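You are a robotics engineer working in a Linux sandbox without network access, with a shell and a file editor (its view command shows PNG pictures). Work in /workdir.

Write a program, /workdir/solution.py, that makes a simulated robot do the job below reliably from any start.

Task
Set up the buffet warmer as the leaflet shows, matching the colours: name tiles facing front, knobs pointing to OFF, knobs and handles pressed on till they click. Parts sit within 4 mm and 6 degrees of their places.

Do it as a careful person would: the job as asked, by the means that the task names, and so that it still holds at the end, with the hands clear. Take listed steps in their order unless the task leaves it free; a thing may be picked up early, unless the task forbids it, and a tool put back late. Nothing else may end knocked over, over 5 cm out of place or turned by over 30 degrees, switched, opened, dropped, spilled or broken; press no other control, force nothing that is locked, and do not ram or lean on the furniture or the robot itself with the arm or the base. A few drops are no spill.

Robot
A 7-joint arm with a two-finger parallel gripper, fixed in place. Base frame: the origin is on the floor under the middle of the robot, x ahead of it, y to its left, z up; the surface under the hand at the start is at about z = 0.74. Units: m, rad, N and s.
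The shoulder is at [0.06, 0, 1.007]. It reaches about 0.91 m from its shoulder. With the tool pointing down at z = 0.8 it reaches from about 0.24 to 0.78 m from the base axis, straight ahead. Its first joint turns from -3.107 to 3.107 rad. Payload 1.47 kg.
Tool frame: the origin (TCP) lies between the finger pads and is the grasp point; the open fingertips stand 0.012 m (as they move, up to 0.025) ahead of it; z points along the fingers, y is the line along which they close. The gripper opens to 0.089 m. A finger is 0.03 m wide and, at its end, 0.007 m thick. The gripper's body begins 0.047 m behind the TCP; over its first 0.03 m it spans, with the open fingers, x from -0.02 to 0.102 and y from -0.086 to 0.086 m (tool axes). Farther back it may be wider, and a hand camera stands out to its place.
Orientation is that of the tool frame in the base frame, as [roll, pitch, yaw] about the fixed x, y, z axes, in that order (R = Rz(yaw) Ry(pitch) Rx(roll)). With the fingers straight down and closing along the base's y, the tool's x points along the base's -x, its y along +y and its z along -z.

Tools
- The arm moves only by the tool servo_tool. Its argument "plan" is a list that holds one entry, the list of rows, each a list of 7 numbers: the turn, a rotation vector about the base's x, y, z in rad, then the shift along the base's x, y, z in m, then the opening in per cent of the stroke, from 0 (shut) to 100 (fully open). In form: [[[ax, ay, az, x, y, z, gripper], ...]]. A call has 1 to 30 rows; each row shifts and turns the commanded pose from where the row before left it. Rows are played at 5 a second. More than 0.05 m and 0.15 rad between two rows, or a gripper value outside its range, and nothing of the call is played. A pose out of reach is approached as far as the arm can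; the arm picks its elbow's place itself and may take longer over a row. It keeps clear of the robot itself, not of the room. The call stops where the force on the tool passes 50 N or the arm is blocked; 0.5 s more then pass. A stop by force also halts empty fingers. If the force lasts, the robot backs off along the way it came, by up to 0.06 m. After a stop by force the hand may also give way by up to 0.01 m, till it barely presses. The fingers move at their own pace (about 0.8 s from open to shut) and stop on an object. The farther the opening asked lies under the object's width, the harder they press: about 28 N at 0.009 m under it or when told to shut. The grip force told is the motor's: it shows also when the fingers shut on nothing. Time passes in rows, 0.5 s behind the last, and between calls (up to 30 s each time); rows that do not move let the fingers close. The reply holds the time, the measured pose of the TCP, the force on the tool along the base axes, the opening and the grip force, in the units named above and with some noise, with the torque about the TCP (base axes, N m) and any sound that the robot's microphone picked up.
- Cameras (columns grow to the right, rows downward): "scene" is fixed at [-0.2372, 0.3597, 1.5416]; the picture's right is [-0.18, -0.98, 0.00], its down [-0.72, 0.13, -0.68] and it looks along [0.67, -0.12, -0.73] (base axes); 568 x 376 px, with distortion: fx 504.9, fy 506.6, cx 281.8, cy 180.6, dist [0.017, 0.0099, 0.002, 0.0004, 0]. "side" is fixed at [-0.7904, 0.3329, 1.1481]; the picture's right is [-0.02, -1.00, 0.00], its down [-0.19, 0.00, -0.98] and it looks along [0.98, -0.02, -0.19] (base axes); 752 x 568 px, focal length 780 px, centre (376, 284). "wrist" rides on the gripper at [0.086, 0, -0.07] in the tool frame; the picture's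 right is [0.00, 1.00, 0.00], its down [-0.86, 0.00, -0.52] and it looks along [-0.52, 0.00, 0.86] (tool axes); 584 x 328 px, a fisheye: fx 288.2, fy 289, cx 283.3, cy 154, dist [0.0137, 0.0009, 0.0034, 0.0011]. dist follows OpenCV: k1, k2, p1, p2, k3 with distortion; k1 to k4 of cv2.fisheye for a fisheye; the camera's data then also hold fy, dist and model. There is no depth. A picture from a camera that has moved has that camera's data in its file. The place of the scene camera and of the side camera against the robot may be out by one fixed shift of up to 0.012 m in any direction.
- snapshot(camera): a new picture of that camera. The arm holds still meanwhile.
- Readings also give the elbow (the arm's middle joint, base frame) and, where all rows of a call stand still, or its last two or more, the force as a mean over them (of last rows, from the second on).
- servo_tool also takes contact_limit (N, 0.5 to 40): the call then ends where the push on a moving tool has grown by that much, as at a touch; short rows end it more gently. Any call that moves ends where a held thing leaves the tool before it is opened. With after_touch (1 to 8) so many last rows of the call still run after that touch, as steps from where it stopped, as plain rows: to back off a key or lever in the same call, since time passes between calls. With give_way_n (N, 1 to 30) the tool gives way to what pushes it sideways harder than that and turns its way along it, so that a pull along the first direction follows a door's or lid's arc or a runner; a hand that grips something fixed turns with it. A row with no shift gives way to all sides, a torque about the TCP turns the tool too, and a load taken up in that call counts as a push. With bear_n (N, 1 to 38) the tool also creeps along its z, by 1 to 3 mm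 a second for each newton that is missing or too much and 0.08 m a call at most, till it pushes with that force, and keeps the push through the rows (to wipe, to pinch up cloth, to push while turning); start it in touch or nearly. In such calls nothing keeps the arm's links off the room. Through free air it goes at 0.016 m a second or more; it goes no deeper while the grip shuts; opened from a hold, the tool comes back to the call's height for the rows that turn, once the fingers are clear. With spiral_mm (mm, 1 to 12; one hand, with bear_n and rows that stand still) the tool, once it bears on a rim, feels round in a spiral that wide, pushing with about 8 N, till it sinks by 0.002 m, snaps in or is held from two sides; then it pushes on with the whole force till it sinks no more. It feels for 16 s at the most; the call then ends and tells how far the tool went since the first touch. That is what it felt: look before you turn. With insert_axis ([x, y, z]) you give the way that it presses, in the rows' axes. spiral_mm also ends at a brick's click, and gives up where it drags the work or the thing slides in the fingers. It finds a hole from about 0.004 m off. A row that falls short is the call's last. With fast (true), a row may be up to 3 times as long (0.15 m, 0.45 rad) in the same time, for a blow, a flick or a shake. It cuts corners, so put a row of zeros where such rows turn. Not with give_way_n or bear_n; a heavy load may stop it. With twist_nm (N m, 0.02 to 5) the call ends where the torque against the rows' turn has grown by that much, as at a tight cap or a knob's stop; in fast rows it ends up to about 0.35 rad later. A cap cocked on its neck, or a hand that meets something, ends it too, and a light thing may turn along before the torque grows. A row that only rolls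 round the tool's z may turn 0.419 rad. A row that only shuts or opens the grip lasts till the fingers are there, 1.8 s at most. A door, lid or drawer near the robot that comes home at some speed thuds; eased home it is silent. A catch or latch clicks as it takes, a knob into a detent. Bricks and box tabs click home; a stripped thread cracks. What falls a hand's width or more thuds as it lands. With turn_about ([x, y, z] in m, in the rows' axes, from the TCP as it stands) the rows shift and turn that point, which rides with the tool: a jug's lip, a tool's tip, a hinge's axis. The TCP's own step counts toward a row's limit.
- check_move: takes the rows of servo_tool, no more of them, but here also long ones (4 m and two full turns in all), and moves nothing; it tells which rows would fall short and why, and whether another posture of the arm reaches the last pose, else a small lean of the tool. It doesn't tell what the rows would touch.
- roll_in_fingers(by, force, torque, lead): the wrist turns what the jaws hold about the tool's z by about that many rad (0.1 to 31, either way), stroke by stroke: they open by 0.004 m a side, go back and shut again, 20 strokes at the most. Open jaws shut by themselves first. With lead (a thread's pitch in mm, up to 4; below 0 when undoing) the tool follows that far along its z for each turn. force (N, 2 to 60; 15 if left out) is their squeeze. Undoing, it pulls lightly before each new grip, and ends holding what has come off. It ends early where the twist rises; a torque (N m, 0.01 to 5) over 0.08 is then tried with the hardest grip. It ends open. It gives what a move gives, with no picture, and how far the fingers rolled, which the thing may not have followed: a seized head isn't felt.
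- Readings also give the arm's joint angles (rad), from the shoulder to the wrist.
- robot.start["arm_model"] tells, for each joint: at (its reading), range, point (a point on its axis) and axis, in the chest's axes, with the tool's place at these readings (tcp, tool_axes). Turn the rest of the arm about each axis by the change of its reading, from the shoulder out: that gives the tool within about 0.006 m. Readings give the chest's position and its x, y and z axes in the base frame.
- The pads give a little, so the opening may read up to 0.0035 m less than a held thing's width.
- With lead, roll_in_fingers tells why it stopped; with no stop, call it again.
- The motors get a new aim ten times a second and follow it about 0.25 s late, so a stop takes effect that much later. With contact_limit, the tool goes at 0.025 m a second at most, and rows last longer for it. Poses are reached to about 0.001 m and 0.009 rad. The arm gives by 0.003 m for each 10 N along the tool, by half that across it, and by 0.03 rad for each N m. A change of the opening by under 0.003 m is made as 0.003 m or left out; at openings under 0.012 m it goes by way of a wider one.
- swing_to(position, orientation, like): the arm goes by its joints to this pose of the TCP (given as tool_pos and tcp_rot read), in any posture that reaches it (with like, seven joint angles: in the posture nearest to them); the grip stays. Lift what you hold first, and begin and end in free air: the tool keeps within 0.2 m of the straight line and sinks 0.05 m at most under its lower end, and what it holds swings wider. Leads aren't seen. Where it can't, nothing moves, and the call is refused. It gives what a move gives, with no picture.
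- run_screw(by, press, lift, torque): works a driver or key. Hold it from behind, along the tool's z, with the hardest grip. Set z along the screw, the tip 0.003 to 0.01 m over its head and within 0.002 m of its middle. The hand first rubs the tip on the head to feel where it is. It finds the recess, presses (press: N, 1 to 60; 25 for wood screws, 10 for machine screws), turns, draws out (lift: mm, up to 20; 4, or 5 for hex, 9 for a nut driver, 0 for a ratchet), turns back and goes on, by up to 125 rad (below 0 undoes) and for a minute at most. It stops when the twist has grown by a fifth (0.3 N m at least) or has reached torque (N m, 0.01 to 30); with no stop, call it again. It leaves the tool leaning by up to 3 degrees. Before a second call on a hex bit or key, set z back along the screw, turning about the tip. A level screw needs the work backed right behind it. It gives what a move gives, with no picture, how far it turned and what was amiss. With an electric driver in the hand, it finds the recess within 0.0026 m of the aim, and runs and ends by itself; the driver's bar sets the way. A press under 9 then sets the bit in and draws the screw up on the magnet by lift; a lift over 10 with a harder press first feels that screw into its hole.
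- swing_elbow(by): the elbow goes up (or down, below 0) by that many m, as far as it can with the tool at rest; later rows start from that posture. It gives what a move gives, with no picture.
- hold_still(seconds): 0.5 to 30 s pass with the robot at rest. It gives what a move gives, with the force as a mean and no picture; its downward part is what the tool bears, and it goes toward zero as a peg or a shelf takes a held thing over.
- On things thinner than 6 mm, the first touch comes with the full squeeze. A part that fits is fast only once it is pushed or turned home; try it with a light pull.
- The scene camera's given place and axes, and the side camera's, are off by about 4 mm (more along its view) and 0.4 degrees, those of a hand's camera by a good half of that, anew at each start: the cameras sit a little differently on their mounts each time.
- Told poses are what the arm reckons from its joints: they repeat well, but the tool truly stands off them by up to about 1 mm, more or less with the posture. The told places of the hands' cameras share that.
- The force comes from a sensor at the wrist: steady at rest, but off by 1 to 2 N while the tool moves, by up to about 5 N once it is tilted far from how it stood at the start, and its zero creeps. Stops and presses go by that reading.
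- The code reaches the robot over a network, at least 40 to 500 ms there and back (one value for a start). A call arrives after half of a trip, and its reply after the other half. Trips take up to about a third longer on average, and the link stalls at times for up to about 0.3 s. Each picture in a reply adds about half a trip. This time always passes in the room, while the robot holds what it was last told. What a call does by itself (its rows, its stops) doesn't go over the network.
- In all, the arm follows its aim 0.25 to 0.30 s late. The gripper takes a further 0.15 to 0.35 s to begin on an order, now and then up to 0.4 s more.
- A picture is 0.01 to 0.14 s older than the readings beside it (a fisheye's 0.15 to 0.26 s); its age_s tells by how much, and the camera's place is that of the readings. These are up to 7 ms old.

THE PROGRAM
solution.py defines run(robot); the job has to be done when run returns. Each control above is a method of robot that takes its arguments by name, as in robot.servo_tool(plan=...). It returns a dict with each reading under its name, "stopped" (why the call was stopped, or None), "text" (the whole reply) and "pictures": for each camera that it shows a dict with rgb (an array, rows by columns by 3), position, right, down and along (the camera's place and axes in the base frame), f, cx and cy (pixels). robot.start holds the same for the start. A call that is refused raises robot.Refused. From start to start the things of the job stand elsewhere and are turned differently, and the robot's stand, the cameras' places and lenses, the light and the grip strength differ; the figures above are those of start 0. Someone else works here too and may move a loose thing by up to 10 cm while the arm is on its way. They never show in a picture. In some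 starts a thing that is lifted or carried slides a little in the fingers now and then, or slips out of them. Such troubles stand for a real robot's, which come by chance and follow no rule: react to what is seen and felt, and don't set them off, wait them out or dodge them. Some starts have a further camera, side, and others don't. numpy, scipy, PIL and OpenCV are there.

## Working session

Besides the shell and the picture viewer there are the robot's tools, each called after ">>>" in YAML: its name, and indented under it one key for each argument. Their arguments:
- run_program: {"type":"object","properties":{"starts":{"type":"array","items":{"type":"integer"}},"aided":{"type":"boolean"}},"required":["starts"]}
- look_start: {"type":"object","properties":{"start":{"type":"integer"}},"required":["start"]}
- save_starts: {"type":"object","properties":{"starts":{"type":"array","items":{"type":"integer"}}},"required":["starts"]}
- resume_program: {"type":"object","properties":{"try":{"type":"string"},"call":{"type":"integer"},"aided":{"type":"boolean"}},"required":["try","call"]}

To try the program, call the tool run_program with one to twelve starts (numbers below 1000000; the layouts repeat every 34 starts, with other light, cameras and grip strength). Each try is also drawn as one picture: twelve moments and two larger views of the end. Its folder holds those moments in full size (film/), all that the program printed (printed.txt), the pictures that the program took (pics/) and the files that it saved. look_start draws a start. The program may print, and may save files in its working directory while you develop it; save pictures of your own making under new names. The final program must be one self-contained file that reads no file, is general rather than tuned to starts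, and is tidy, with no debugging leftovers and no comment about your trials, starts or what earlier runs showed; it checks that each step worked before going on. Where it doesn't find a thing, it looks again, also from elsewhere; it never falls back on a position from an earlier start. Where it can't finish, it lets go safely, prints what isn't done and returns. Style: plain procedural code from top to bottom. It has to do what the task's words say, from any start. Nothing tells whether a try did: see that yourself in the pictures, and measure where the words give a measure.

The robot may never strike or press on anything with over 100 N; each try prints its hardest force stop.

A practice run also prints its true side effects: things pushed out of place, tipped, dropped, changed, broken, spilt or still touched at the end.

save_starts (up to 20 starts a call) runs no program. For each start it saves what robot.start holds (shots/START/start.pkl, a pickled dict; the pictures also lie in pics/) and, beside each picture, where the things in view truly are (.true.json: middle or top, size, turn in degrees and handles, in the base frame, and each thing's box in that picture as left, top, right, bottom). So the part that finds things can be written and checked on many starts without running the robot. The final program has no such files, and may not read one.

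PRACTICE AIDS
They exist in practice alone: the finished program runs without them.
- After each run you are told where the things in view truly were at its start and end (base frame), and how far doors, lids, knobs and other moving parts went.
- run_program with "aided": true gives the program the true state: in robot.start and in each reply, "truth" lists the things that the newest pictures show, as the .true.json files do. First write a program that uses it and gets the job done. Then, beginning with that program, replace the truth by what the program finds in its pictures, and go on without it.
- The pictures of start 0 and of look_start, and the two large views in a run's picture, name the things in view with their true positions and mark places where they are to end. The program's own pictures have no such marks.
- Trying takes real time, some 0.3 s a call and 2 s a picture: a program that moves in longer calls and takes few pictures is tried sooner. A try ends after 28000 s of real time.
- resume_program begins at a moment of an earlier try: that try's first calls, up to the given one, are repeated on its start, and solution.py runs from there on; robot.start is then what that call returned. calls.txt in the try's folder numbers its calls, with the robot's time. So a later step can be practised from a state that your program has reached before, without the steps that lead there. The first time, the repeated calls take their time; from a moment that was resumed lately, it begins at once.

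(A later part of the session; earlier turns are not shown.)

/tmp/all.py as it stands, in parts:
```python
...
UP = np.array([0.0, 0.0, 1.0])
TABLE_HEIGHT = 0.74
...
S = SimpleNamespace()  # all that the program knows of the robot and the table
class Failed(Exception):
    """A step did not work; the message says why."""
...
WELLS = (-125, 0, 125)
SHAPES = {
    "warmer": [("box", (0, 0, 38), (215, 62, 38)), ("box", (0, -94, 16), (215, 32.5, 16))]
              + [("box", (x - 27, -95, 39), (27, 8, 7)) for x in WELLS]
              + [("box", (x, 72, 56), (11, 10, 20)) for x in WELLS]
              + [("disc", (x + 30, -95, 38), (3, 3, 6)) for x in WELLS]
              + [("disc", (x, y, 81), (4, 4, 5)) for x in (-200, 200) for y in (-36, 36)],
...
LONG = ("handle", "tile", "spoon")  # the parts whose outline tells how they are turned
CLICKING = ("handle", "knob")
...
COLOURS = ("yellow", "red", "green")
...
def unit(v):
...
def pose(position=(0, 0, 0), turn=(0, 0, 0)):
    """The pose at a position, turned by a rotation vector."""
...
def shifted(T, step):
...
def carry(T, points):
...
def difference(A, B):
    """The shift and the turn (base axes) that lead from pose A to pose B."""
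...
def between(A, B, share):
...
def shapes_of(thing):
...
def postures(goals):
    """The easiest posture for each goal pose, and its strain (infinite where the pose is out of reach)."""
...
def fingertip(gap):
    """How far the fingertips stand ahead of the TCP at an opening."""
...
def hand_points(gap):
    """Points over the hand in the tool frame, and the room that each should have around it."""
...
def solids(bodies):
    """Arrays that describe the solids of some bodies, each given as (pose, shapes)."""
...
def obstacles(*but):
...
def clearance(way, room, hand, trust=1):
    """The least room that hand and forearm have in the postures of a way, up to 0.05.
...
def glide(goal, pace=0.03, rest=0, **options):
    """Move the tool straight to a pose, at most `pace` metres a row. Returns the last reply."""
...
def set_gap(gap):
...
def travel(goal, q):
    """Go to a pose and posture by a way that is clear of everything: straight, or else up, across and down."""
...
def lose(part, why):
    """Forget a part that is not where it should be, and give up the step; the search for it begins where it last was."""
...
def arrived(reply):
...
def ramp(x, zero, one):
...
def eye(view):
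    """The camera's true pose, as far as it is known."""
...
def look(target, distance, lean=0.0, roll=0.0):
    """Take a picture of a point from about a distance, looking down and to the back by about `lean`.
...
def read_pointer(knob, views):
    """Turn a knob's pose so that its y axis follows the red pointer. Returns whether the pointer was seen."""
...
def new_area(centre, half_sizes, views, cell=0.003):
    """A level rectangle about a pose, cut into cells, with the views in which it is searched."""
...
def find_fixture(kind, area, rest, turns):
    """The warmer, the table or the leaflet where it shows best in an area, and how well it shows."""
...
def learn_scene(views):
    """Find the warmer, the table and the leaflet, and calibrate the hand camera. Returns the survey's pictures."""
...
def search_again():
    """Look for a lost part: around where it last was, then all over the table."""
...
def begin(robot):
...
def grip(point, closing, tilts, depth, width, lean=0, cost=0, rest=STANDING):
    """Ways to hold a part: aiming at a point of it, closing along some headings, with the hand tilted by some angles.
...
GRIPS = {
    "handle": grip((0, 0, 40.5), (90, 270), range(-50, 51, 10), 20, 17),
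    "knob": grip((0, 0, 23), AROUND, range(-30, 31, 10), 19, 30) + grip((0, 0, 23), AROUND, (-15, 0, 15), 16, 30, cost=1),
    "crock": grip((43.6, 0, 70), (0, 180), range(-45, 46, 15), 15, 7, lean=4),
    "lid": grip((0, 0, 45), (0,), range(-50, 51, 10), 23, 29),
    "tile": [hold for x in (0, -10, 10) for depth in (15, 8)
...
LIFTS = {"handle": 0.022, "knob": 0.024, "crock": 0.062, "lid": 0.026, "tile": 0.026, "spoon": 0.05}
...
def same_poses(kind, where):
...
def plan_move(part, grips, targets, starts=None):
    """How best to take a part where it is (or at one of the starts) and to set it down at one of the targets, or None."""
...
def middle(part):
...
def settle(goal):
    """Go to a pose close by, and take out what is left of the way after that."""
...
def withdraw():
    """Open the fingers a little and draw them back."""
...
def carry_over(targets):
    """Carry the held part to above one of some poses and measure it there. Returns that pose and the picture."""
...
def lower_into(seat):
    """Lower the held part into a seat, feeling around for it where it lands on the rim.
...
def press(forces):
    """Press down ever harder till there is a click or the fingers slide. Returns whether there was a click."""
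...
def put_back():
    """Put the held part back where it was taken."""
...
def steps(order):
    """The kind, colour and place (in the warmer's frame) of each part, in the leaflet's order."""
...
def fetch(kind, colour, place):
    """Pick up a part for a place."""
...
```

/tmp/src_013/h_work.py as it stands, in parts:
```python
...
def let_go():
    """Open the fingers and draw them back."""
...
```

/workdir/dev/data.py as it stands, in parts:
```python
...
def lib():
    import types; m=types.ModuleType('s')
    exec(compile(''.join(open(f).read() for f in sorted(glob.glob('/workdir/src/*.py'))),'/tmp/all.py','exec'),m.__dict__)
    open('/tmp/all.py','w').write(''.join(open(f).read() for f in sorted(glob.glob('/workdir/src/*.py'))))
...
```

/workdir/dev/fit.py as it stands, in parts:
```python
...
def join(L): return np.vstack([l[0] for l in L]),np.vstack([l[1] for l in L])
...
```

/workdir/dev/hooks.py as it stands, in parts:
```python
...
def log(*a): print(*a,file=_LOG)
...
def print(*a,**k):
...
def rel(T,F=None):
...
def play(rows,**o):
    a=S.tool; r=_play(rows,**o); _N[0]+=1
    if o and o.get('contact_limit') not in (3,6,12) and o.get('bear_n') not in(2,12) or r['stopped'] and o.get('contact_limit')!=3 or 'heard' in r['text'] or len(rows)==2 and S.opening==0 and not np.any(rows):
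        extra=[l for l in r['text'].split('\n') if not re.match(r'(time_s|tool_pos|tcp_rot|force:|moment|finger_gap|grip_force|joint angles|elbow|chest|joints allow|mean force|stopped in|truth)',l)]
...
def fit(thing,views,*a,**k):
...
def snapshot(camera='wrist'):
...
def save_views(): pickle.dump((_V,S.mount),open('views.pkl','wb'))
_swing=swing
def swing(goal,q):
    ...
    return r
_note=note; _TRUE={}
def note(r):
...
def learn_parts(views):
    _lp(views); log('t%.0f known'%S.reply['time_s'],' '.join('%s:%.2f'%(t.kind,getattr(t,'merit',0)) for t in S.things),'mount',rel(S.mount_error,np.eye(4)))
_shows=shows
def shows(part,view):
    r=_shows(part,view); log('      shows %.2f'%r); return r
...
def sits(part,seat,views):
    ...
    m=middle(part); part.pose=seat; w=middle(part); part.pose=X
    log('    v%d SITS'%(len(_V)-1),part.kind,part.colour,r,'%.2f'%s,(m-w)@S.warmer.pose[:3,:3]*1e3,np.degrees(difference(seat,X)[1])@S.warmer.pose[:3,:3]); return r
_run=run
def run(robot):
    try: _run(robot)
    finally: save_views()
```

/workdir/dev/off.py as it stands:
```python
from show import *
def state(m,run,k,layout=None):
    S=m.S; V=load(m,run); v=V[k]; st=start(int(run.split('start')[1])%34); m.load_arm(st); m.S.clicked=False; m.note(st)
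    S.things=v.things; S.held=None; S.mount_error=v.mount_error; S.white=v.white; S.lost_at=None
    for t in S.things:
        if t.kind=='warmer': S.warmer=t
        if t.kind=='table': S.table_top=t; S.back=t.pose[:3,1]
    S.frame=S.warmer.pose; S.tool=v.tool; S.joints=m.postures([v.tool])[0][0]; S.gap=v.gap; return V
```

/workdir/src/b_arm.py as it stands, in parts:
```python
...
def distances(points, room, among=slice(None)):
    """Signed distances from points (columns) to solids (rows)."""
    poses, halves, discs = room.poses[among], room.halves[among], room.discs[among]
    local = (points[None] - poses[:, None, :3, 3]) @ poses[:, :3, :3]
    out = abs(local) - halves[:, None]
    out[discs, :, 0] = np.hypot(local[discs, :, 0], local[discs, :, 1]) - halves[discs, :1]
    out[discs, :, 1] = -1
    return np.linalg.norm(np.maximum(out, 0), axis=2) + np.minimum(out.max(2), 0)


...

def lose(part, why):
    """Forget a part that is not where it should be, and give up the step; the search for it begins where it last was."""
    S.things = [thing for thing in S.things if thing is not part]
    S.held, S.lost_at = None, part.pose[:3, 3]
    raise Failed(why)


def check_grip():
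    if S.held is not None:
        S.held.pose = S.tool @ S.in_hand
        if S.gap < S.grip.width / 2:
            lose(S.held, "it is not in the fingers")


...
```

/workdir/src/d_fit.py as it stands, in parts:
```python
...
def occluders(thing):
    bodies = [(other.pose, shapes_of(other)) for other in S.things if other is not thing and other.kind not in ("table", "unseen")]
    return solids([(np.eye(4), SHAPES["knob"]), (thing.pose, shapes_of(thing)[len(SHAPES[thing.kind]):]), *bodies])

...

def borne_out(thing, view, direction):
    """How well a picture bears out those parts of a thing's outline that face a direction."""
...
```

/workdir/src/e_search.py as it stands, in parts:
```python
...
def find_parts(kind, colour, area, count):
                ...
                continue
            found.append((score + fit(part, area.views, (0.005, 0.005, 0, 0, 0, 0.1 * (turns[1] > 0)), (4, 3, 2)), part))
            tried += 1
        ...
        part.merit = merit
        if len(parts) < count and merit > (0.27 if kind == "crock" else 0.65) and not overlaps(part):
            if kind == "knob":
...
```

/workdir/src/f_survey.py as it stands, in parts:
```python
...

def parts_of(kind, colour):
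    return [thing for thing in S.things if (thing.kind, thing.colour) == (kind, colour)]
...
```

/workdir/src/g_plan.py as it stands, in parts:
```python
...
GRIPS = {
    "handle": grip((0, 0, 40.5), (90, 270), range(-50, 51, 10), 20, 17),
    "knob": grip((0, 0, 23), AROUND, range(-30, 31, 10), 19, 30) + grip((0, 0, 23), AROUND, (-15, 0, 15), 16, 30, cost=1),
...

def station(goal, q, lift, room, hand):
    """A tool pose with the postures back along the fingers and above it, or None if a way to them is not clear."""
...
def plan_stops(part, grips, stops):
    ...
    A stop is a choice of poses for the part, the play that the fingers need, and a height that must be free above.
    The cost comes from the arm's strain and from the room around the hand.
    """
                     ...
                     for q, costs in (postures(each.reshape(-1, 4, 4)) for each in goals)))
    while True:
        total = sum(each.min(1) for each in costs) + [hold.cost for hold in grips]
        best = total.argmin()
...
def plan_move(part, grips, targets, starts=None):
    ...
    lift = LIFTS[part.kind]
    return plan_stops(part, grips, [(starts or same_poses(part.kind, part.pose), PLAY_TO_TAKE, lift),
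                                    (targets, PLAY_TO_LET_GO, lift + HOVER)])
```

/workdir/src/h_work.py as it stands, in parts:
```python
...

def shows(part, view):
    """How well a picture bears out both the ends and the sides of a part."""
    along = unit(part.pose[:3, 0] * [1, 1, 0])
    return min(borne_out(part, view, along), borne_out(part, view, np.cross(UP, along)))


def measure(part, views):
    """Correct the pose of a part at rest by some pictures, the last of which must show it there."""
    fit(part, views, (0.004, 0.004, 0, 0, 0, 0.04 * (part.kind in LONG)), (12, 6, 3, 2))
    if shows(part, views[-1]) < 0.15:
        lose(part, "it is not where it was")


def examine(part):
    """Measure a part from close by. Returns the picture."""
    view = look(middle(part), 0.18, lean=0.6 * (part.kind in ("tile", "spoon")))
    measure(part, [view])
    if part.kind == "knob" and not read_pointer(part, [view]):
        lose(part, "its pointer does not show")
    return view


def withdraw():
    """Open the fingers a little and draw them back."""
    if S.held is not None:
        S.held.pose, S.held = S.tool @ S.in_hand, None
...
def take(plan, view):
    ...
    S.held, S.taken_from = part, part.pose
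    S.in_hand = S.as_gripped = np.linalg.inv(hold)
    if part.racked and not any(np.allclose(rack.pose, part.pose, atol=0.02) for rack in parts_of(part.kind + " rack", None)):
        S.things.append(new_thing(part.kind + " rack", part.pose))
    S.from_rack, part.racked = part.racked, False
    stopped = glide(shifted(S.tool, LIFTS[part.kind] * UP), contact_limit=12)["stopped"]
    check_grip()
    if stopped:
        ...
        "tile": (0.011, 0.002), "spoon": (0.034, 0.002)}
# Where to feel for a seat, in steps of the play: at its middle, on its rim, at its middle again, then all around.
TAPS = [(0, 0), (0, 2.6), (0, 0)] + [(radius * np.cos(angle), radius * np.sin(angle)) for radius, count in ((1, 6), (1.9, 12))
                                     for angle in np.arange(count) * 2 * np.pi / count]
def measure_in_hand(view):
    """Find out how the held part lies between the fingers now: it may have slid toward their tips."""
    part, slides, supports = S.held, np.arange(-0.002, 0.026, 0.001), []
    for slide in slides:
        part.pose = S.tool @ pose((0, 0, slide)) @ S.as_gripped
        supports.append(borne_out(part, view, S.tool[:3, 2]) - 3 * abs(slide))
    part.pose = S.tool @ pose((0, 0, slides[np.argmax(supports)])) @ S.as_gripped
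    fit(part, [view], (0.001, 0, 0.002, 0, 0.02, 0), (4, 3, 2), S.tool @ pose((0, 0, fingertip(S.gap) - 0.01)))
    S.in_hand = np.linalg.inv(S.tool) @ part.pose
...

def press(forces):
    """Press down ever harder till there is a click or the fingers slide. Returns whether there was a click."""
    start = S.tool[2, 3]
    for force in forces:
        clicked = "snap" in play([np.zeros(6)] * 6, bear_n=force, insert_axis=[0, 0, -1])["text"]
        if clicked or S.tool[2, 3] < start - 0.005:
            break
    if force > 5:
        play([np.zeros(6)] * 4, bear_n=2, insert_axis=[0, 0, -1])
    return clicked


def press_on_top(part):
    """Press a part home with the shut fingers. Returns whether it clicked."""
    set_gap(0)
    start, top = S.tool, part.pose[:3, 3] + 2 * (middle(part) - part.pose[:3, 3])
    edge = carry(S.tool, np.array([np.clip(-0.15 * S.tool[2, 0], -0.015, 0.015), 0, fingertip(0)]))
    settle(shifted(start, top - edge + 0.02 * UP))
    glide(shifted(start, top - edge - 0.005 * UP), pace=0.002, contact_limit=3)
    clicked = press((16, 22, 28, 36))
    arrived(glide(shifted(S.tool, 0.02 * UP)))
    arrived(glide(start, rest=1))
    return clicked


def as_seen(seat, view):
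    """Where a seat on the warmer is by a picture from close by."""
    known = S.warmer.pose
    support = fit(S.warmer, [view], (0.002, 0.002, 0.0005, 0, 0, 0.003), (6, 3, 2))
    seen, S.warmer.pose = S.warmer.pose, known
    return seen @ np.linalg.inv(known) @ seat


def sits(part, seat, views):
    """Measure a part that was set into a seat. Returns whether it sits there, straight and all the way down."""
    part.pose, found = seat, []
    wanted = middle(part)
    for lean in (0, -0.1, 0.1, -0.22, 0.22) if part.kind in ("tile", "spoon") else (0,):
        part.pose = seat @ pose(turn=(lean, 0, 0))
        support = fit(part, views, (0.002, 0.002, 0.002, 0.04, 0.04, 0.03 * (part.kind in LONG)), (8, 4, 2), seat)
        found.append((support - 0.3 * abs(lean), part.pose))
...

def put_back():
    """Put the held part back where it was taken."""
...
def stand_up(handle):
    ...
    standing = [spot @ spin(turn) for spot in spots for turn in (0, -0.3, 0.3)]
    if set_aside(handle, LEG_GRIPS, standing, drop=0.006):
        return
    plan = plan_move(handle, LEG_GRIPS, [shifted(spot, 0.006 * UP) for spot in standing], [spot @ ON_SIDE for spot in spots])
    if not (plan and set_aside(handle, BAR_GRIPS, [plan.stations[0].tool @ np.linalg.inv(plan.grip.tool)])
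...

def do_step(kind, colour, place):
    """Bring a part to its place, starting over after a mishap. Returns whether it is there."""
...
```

```bash
cd /workdir; cat > /tmp/ed.py <<'E'
import re
def sub(f,a,b):
    s=open(f).read(); assert s.count(a)==1,(f,a,s.count(a)); open(f,'w').write(s.replace(a,b))
def block(f,first,nxt,new):
    s=open(f).read(); a=s.index(first); b=s.index(nxt,a+1) if nxt else len(s); open(f,'w').write(s[:a]+new+s[b:])
A,B,C,D,E,F,G,H=['/workdir/src/'+x+'.py' for x in 'a_head b_arm c_cam d_fit e_search f_survey g_plan h_work'.split()]
E
cp /tmp/ed.py dev/ed.py; cd dev; python - <<'E'
from ed import *
sub(B,'''    poses, halves, discs = room.poses[among], room.halves[among], room.discs[among]
''','''    poses, halves, discs, bowls = room.poses[among], room.halves[among], room.discs[among], room.bowls[among]
''')
sub(B,'''    out[discs, :, 1] = -1
''','''    out[bowls, :, 0] = np.hypot(local[bowls, :, 0], local[bowls, :, 2] * halves[bowls, :1] / halves[bowls, 2:]) - halves[bowls, :1]
    out[discs, :, 1] = out[bowls, :, 2] = -1
''')
block(B,'def lose(','def check_grip','''def lose(part, why):
    """Forget a part that is not where it should be, and give up the step; the search for it begins where it last was.

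    A rack may have been moved as a whole, so what else is known of it is forgotten too.
    """
    with_it = [thing for thing in S.things if part.racked and (thing.kind, thing.racked) in ((part.kind, True), (part.kind + " rack", False))]
    S.things = [thing for thing in S.things if not any(thing is gone for gone in (part, *with_it))]
    S.held, S.lost_at = None, part.pose[:3, 3]
    raise Failed(why)


''')
sub(D,'''def borne_out(''','''def best_fit(thing, views, starts, *options):
    """Fit a thing from each of some poses on and keep the best outcome; in doubt, that from the first."""
    found = []
    for count, thing.pose in enumerate(starts):
        found.append((fit(thing, views, *options) - 0.03 * (count > 0), thing.pose))
    support, thing.pose = max(found, key=lambda entry: entry[0])
    return support


def borne_out(''')
sub(D,'''    return solids([(np.eye(4), SHAPES["knob"]), (thing.pose, shapes_of(thing)[len(SHAPES[thing.kind]):]), *bodies])''',
'''    floor = np.eye(4), [("box", (0, 0, 0), (1, 1, 1))]
    return solids([floor, (thing.pose, shapes_of(thing)[len(SHAPES[thing.kind]):]), *bodies])''')
sub(E,'''(0.27 if kind == "crock" else 0.65)''','''{"crock": 0.27, "handle": 0.57}.get(kind, 0.65)''')
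sub(E,'''(0.005, 0.005, 0, 0, 0, 0.1 * (turns[1] > 0))''','''(0.005, 0.005, 0, 0, 0, 0.2 * (kind in LONG))''')
sub(G,'''    "handle": grip((0, 0, 40.5), (90, 270), range(-50, 51, 10), 20, 17),''','''    "handle": [hold for x in (0, -15, 15) for hold in grip((x, 0, 40), (90, 270), range(-50, 51, 10), 19.5, 17, cost=abs(x) / 10)],''')
sub(G,'''def station(''','''def poses_to_take(part):
    """The poses in which a part may be gripped; the jaws can also roll a standing handle a little about its bar."""
    rolls = (0, -0.13, 0.13, -0.26, 0.26) if part.kind == "handle" and part.pose[2, 2] > 0.9 else (0,)
    return [T @ pose(0.04 * UP, (roll, 0, 0)) @ pose(-0.04 * UP) for roll in rolls for T in same_poses(part.kind, part.pose)]


def station(''')
sub(G,'''    while True:
        total''','''    for each, (places, _, _) in zip(costs, stops):
        each += [8 * abs(T[2, 1] - places[0][2, 1]) for T in places]
    while True:
        total''')
sub(G,'''    The cost comes from the arm's strain and from the room around the hand.''','''    The cost comes from the arm's strain, from the room around the hand and from a roll away from the first pose.''')
sub(G,'starts or same_poses(part.kind, part.pose)','starts or poses_to_take(part)')
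sub(F,'''def parts_of(''','''def check_warmer():
    """Measure the warmer again, in case it has been shifted; what sits on it goes with it."""
    known = S.warmer.pose
    views = [look(carry(known, np.array([x, 0, 0.076])), 0.33, 0.2) for x in (-0.1, 0.1)]
    if fit(S.warmer, views, (0.01, 0.01, 0, 0, 0, 0.04), (12, 6, 3, 2)) < 0.45:
        found, _ = find_fixture("warmer", new_area(known, (0.35, 0.22), views, 0.006), np.eye(4), (-0.5, 0.5))
        if best_fit(S.warmer, views, (known, found.pose), (0.005, 0.005, 0, 0, 0, 0.02), (6, 3, 2)) < 0.3:
            S.warmer.pose = known
    for part in S.things:
        if part.place is not None:
            part.pose = S.warmer.pose @ np.linalg.inv(known) @ part.pose


def parts_of(''')

block(H,'def shows(','def withdraw','''def shows(part, view):
    """How well a picture bears out both the ends and the sides of a part. A spoon's thin ends hardly show from above."""
    along = unit(part.pose[:3, 0] * [1, 1, 0])
    ends, sides = borne_out(part, view, along), borne_out(part, view, np.cross(UP, along))
    return (ends + sides) / 2 if part.kind == "spoon" else min(ends, sides)


def measure(part, views):
    """Correct the pose of a part at rest by some pictures, the last of which must show it there."""
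    starts = [part.pose @ pose((shift, 0, 0)) for shift in ((0, -0.004, 0.004) if part.kind == "handle" else (0,))]
    best_fit(part, views, starts, (0.004, 0.004, 0, 0, 0, 0.15 * (part.kind in LONG)), (12, 6, 3, 2))
    if shows(part, views[-1]) < 0.15:
        lose(part, "it is not where it was")


def examine(part):
    """Measure a part from close by. Returns the picture."""
    view = look(middle(part), 0.18, lean=0.6 * (part.kind in LONG and part.pose[2, 2] > 0.9))
    measure(part, [view])
    if part.kind == "knob" and not read_pointer(part, [view]):
        lose(part, "its pointer does not show")
    return view


''')
sub(H,'''    S.in_hand = S.as_gripped = np.linalg.inv(hold)
''','''    S.in_hand = S.as_gripped = np.linalg.inv(S.grip.tool)
''')
sub(H,'''    stopped = glide(shifted(S.tool, LIFTS[part.kind] * UP), contact_limit=12)["stopped"]
''','''    top = shifted(S.tool, LIFTS[part.kind] * UP)
    stopped = any(glide(goal, pace, contact_limit=9)["stopped"] for goal, pace in ((shifted(S.tool, 0.005 * UP), 0.001), (top, 0.005)))
''')
sub(H,'''for radius, count in ((1, 6), (1.9, 12))''','''for radius, count in ((1, 6), (1.9, 12), (2.8, 16))''')
sub(H,'''    part, slides, supports = S.held, np.arange(-0.002, 0.026, 0.001), []''','''    part, slides, supports = S.held, np.arange(0, 0.026, 0.001), []''')
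sub(H,'''S.tool[:3, 2]) - 3 * abs(slide))''','''S.tool[:3, 2]) - 2 * slide - 0.05 * (slide > 0.0015))''')
sub(H,'''(0.001, 0, 0.002, 0, 0.02, 0), (4, 3, 2)''','''(0.001, 0, 0.001, 0, 0.02, 0), (4, 3, 2)''')
block(H,'def press(','def put_back','''def press(forces):
    """Press down ever harder till there is a click or the fingers slide, easing off the sideways push that comes with it."""
    start, zero, ease = S.tool[2, 3], S.force, np.zeros(6)
    for force in forces:
        play([ease / 2] * 2 + [np.zeros(6)] * 4, bear_n=force, insert_axis=[0, 0, -1])
        if S.clicked or S.tool[2, 3] < start - 0.005:
            break
        ease[3:5] = GIVE * (S.force - zero)[:2]
    if force > 5:
        play([np.zeros(6)] * 4, bear_n=2, insert_axis=[0, 0, -1])


def press_on_top(part):
    """Press a part home with the shut fingers."""
    set_gap(0)
    start, top = S.tool, part.pose[:3, 3] + 2 * (middle(part) - part.pose[:3, 3])
    edge = carry(S.tool, np.array([np.clip(-0.15 * S.tool[2, 0], -0.015, 0.015), 0, fingertip(0)]))
    settle(shifted(start, top - edge + 0.02 * UP))
    glide(shifted(start, top - edge - 0.005 * UP), pace=0.002, contact_limit=3)
    press((10, 16, 22, 28, 36))
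    arrived(glide(shifted(S.tool, 0.02 * UP)))
    arrived(glide(start, rest=1))


def as_seen(seat, view):
    """Where a seat on the warmer is by a picture from close by, as far as that picture can be trusted."""
    known = S.warmer.pose
    support = fit(S.warmer, [view], (0.0015, 0.0015, 0.0005, 0, 0, 0.003), (6, 3, 2))
    seen = between(known, S.warmer.pose, ramp(support, 0.5, 0.75))
    S.warmer.pose = between(known, seen, 0.3)
    return seen @ np.linalg.inv(known) @ seat


def sits(part, seat, views):
    """Measure a part that was set into a seat. Returns whether it sits there, straight and all the way down."""
    part.pose = seat
    wanted = middle(part)
    starts = [seat @ pose(turn=(lean, 0, 0)) for lean in ((0, -0.1, 0.1, -0.22, 0.22) if part.kind in ("tile", "spoon") else (0,))]
    support = best_fit(part, views, starts, (0.002, 0.002, 0.002, 0.04, 0.04, 0.06 * (part.kind in LONG)), (8, 4, 2), seat)
    return (support > 0.12 and np.linalg.norm(middle(part) - wanted) < 0.0038
            and np.linalg.norm(difference(seat, part.pose)[1]) < np.radians(5))


def put(place):
    """Set the held part into its place on the warmer and check that it sits there."""
    part = S.held
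    seat = as_seen(*carry_over(same_poses(part.kind, S.warmer.pose @ place)))
    S.clicked = False
    lower_into(seat)
    press((8, 13, 17, 21, 25) if part.kind in CLICKING else (5,))
    withdraw()
    part.pose = seat
    if part.kind in CLICKING and not S.clicked:
        press_on_top(part)
        if not S.clicked:
            raise Failed("it does not click")
    if not sits(part, seat, [snapshot()]) and part.kind not in CLICKING:
        raise Failed("it does not sit right")
    part.place = place


''')
sub(H,'''# Where to feel for a seat''','''GIVE = 0.00015  # how far the arm gives sideways for each newton
# Where to feel for a seat''')
s=open(H).read().replace('drop=0.006','drop=0.007').replace('shifted(spot, 0.006 * UP)','shifted(spot, 0.007 * UP)'); open(H,'w').write(s)
block(H,'def do_step',None,'''def let_go():
    """Put down what the hand holds: back where it was taken or, failing that, where it is."""
    for put_down in (put_back, lambda: (glide(shifted(S.tool, (TABLE_HEIGHT - S.tool[2, 3]) * UP), 0.005, contact_limit=4), withdraw())):
        try:
            if S.held is not None:
                put_down()
        except Failed as why:
            print(f"putting down: {why}")


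def do_step(kind, colour, place):
    """Bring a part to its place, starting over after a mishap. Returns whether it is there."""
    carried = 0
    for _ in range(5):
        try:
            if carried:
                check_warmer()
            if S.held is not None and carried > 1:
                S.grip.cost += 1
                put_back()
            if S.lost_at is not None:
                search_again()
            if S.held is None:
                carried = 0
                fetch(kind, colour, place)
            carried += 1
            put(place)
            return True
        except Failed as why:
            print(f"{colour or 'a'} {kind}: {why}")
    let_go()
    return False


def filled(place):
    return any(part.place is place for part in S.things)


def inspect():
    """Look over the lids, tiles and spoons on the warmer; those that do not sit right count as loose again."""
    views = [look(carry(S.warmer.pose, np.array([x, y, 0.08])), 0.27, lean)
             for x, y, lean in ((-0.12, -0.04, 0.5), (0.12, -0.04, 0.5), (0.1, 0.02, 0), (-0.1, 0.02, 0))]
    for part in S.things:
        if part.place is not None and part.kind in ("lid", "tile", "spoon") and not sits(part, S.warmer.pose @ part.place, views):
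            print(f"{part.colour or 'a'} {part.kind}: it no longer sits right")
            part.place = None


def run(robot):
    jobs, views = steps(COLOURS), begin(robot)
    home = S.tool, S.joints
    try:
        learn_parts(learn_scene(views))
        for _ in range(3):
            for number, (kind, colour, place) in enumerate(jobs):
                if not filled(place) and (kind != "lid" or filled(jobs[number - len(WELLS)][2])):
                    if not do_step(kind, colour, place) and STOP_EARLY:
                        return
            inspect()
            if all(filled(place) for _, _, place in jobs):
                break
        travel(*home)
    except (Failed, robot.Refused) as why:
        print(f"stopped: {why}")
        let_go()
    missing = [f"{colour or 'a'} {kind}" for kind, colour, place in jobs if not filled(place)]
    print("not done: " + ", ".join(missing) if missing else "the warmer is set up")
''')
s=open('hooks.py').read()
a=s.index('_swing=swing'); b=s.index('_note=note')
s=s[:a]+'''STOP_EARLY=True
class _Robot:
    def __init__(s,r): s.r=r
    def __getattr__(s,k): return getattr(s.r,k)
    def swing_to(s,**k):
        a=S.joints; q=np.array(k['like'])
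        try: r=s.r.swing_to(**k)
        except s.r.Refused as e: log('    swing refused',a,q,np.array(k['position'])*1e3,str(e)[:200]); raise
        if abs(np.array(r['joint angles'])-q).max()>.3: log('    swing ended in',np.array(r['joint angles']),'wanted',q)
        return r
'''+s[b:]
s=s.replace('try: _run(robot)','try: _run(_Robot(robot))').replace("not in (3,6,12) and o.get('bear_n') not in(2,12)","not in (3,6,9) and o.get('bear_n') not in(2,)")
s=s.replace('''_shows=shows''','''_bf=best_fit
def best_fit(thing,views,starts,*o):
    global _QUIET
    if _QUIET or len(starts)==1: return _bf(thing,views,starts,*o)
    _QUIET=True; s=_bf(thing,views,starts,*o); _QUIET=False; d,t=difference(starts[0],thing.pose); F=S.warmer.pose
    log('    v%d fit %s %.2f'%(len(_V)-1,thing.kind,s),'d',d@F[:3,:3]*1e3,'t',np.degrees(t@F[:3,:3]),rel(thing.pose),np.array(_LAST)*100); _LAST.clear()
    _V[-1].fits.append((thing.kind,thing.colour,starts[0],thing.pose)); return s
_shows=shows''')
s=s.replace("np.degrees(difference(seat,X)[1])@S.warmer.pose[:3,:3]); return r","np.degrees(difference(seat,X)[1])@S.warmer.pose[:3,:3])\n    if part.kind=='knob': part.pose=seat; ok=read_pointer(part,views); log('      pointer',ok,'%.1f'%np.degrees(difference(seat,part.pose)[1][2])); part.pose=X\n    return r")
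open('hooks.py','w').write(s)
E
cd ..; ./mk dev/none.py; cd dev; cat > t42.py <<'E'
from off import *
m=lib(); S=m.S
V=state(m,'015_start17',18); W=S.warmer.pose
p=[t for t in m.parts_of('handle',None) if t.place is None][0]; seat=W@m.pose((.2,0,.076),(0,0,np.pi/2)); t0=time.time()
pl=m.plan_move(p,m.GRIPS['handle'],m.same_poses('handle',seat)); print(pl.cost,pl.grip.tool[:3,2:],np.linalg.inv(p.pose)@pl.stations[0].tool,time.time()-t0, m.clearance(m.postures([pl.stations[0].tool])[0],m.obstacles(p),m.hand_points(.029)))
V=state(m,'015_start20',73); v=ready(m,V[73]); print(m.shows(m.parts_of('spoon','yellow')[0],v))
E
python t42.py; grep -n "knob" ../runs/015_start27/log.txt | head -3; grep -n " 42[0-9]\.[0-9] s" ../runs/015_start27/calls.txt
```

```text
4.14951438068761 [[-0.17  0.  ]
 [ 0.    0.  ]
 [-0.98  0.05]] [[ 0.98 -0.    0.17 -0.  ]
 [ 0.04 -0.97 -0.25  0.  ]
 [ 0.17  0.26 -0.95  0.05]
 [ 0.    0.    0.    1.  ]] 3.7163233757019043 0.006686688712892418
0.3253912075718398
1:t138 known warmer:0.00 table:0.00 leaflet:0.00 crock:0.57 crock:0.56 lid:1.21 lid:1.21 lid:1.20 spoon:0.89 spoon:0.87 spoon:0.88 tile:0.81 tile:1.06 tile:1.13 handle:1.18 handle:1.09 knob:1.30 knob:1.18 knob:1.14 crock:0.28 mount [1.7 0.8 0.6] r[-0.1  0.3  0.2]
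29:    v28 fit knob 0.66 d [0.4 0.1 0. ] t [0. 0. 0.] [ -13.3 -195.8    0. ] r[ 0.   0.  36.6]
31:t276 TAKE knob None cost 1.4 w30 grip z [ 0.  -0.3 -1. ] x [-0.   1.  -0.3] at [ -13.3 -195.8    0. ] r[ 0.   0.  35.6] [ 0.9  0.1 -0.   2.3 -0.1  1.  -0.4]
194:194 420.8 s servo_tool
195:195 422.8 s servo_tool
196:196 424.9 s servo_tool
197:197 427.0 s servo_tool
198:198 428.7 s servo_tool
```

```bash
cd /workdir; ls; ls runs 2>/dev/null | tail -5; wc -l src/*.py dev/hooks.py; cat mk
```

```text
dev
mk
pics
runs
shots
solution.py
src
start0
view
015_start3
015_start30
015_start41
015_start47
015_start6
  133 src/a_head.py
  292 src/b_arm.py
  114 src/c_cam.py
  204 src/d_fit.py
  107 src/e_search.py
  112 src/f_survey.py
   92 src/g_plan.py
  343 src/h_work.py
  107 dev/hooks.py
 1504 total
#!/bin/sh
# mk [dev run file]
cd /workdir
if [ -n "$1" ]; then cat src/*.py dev/hooks.py $1 > solution.py; else cat src/*.py > solution.py; fi
cd /tmp && python -c "import sys; sys.path.insert(0,'/workdir'); import solution"
```

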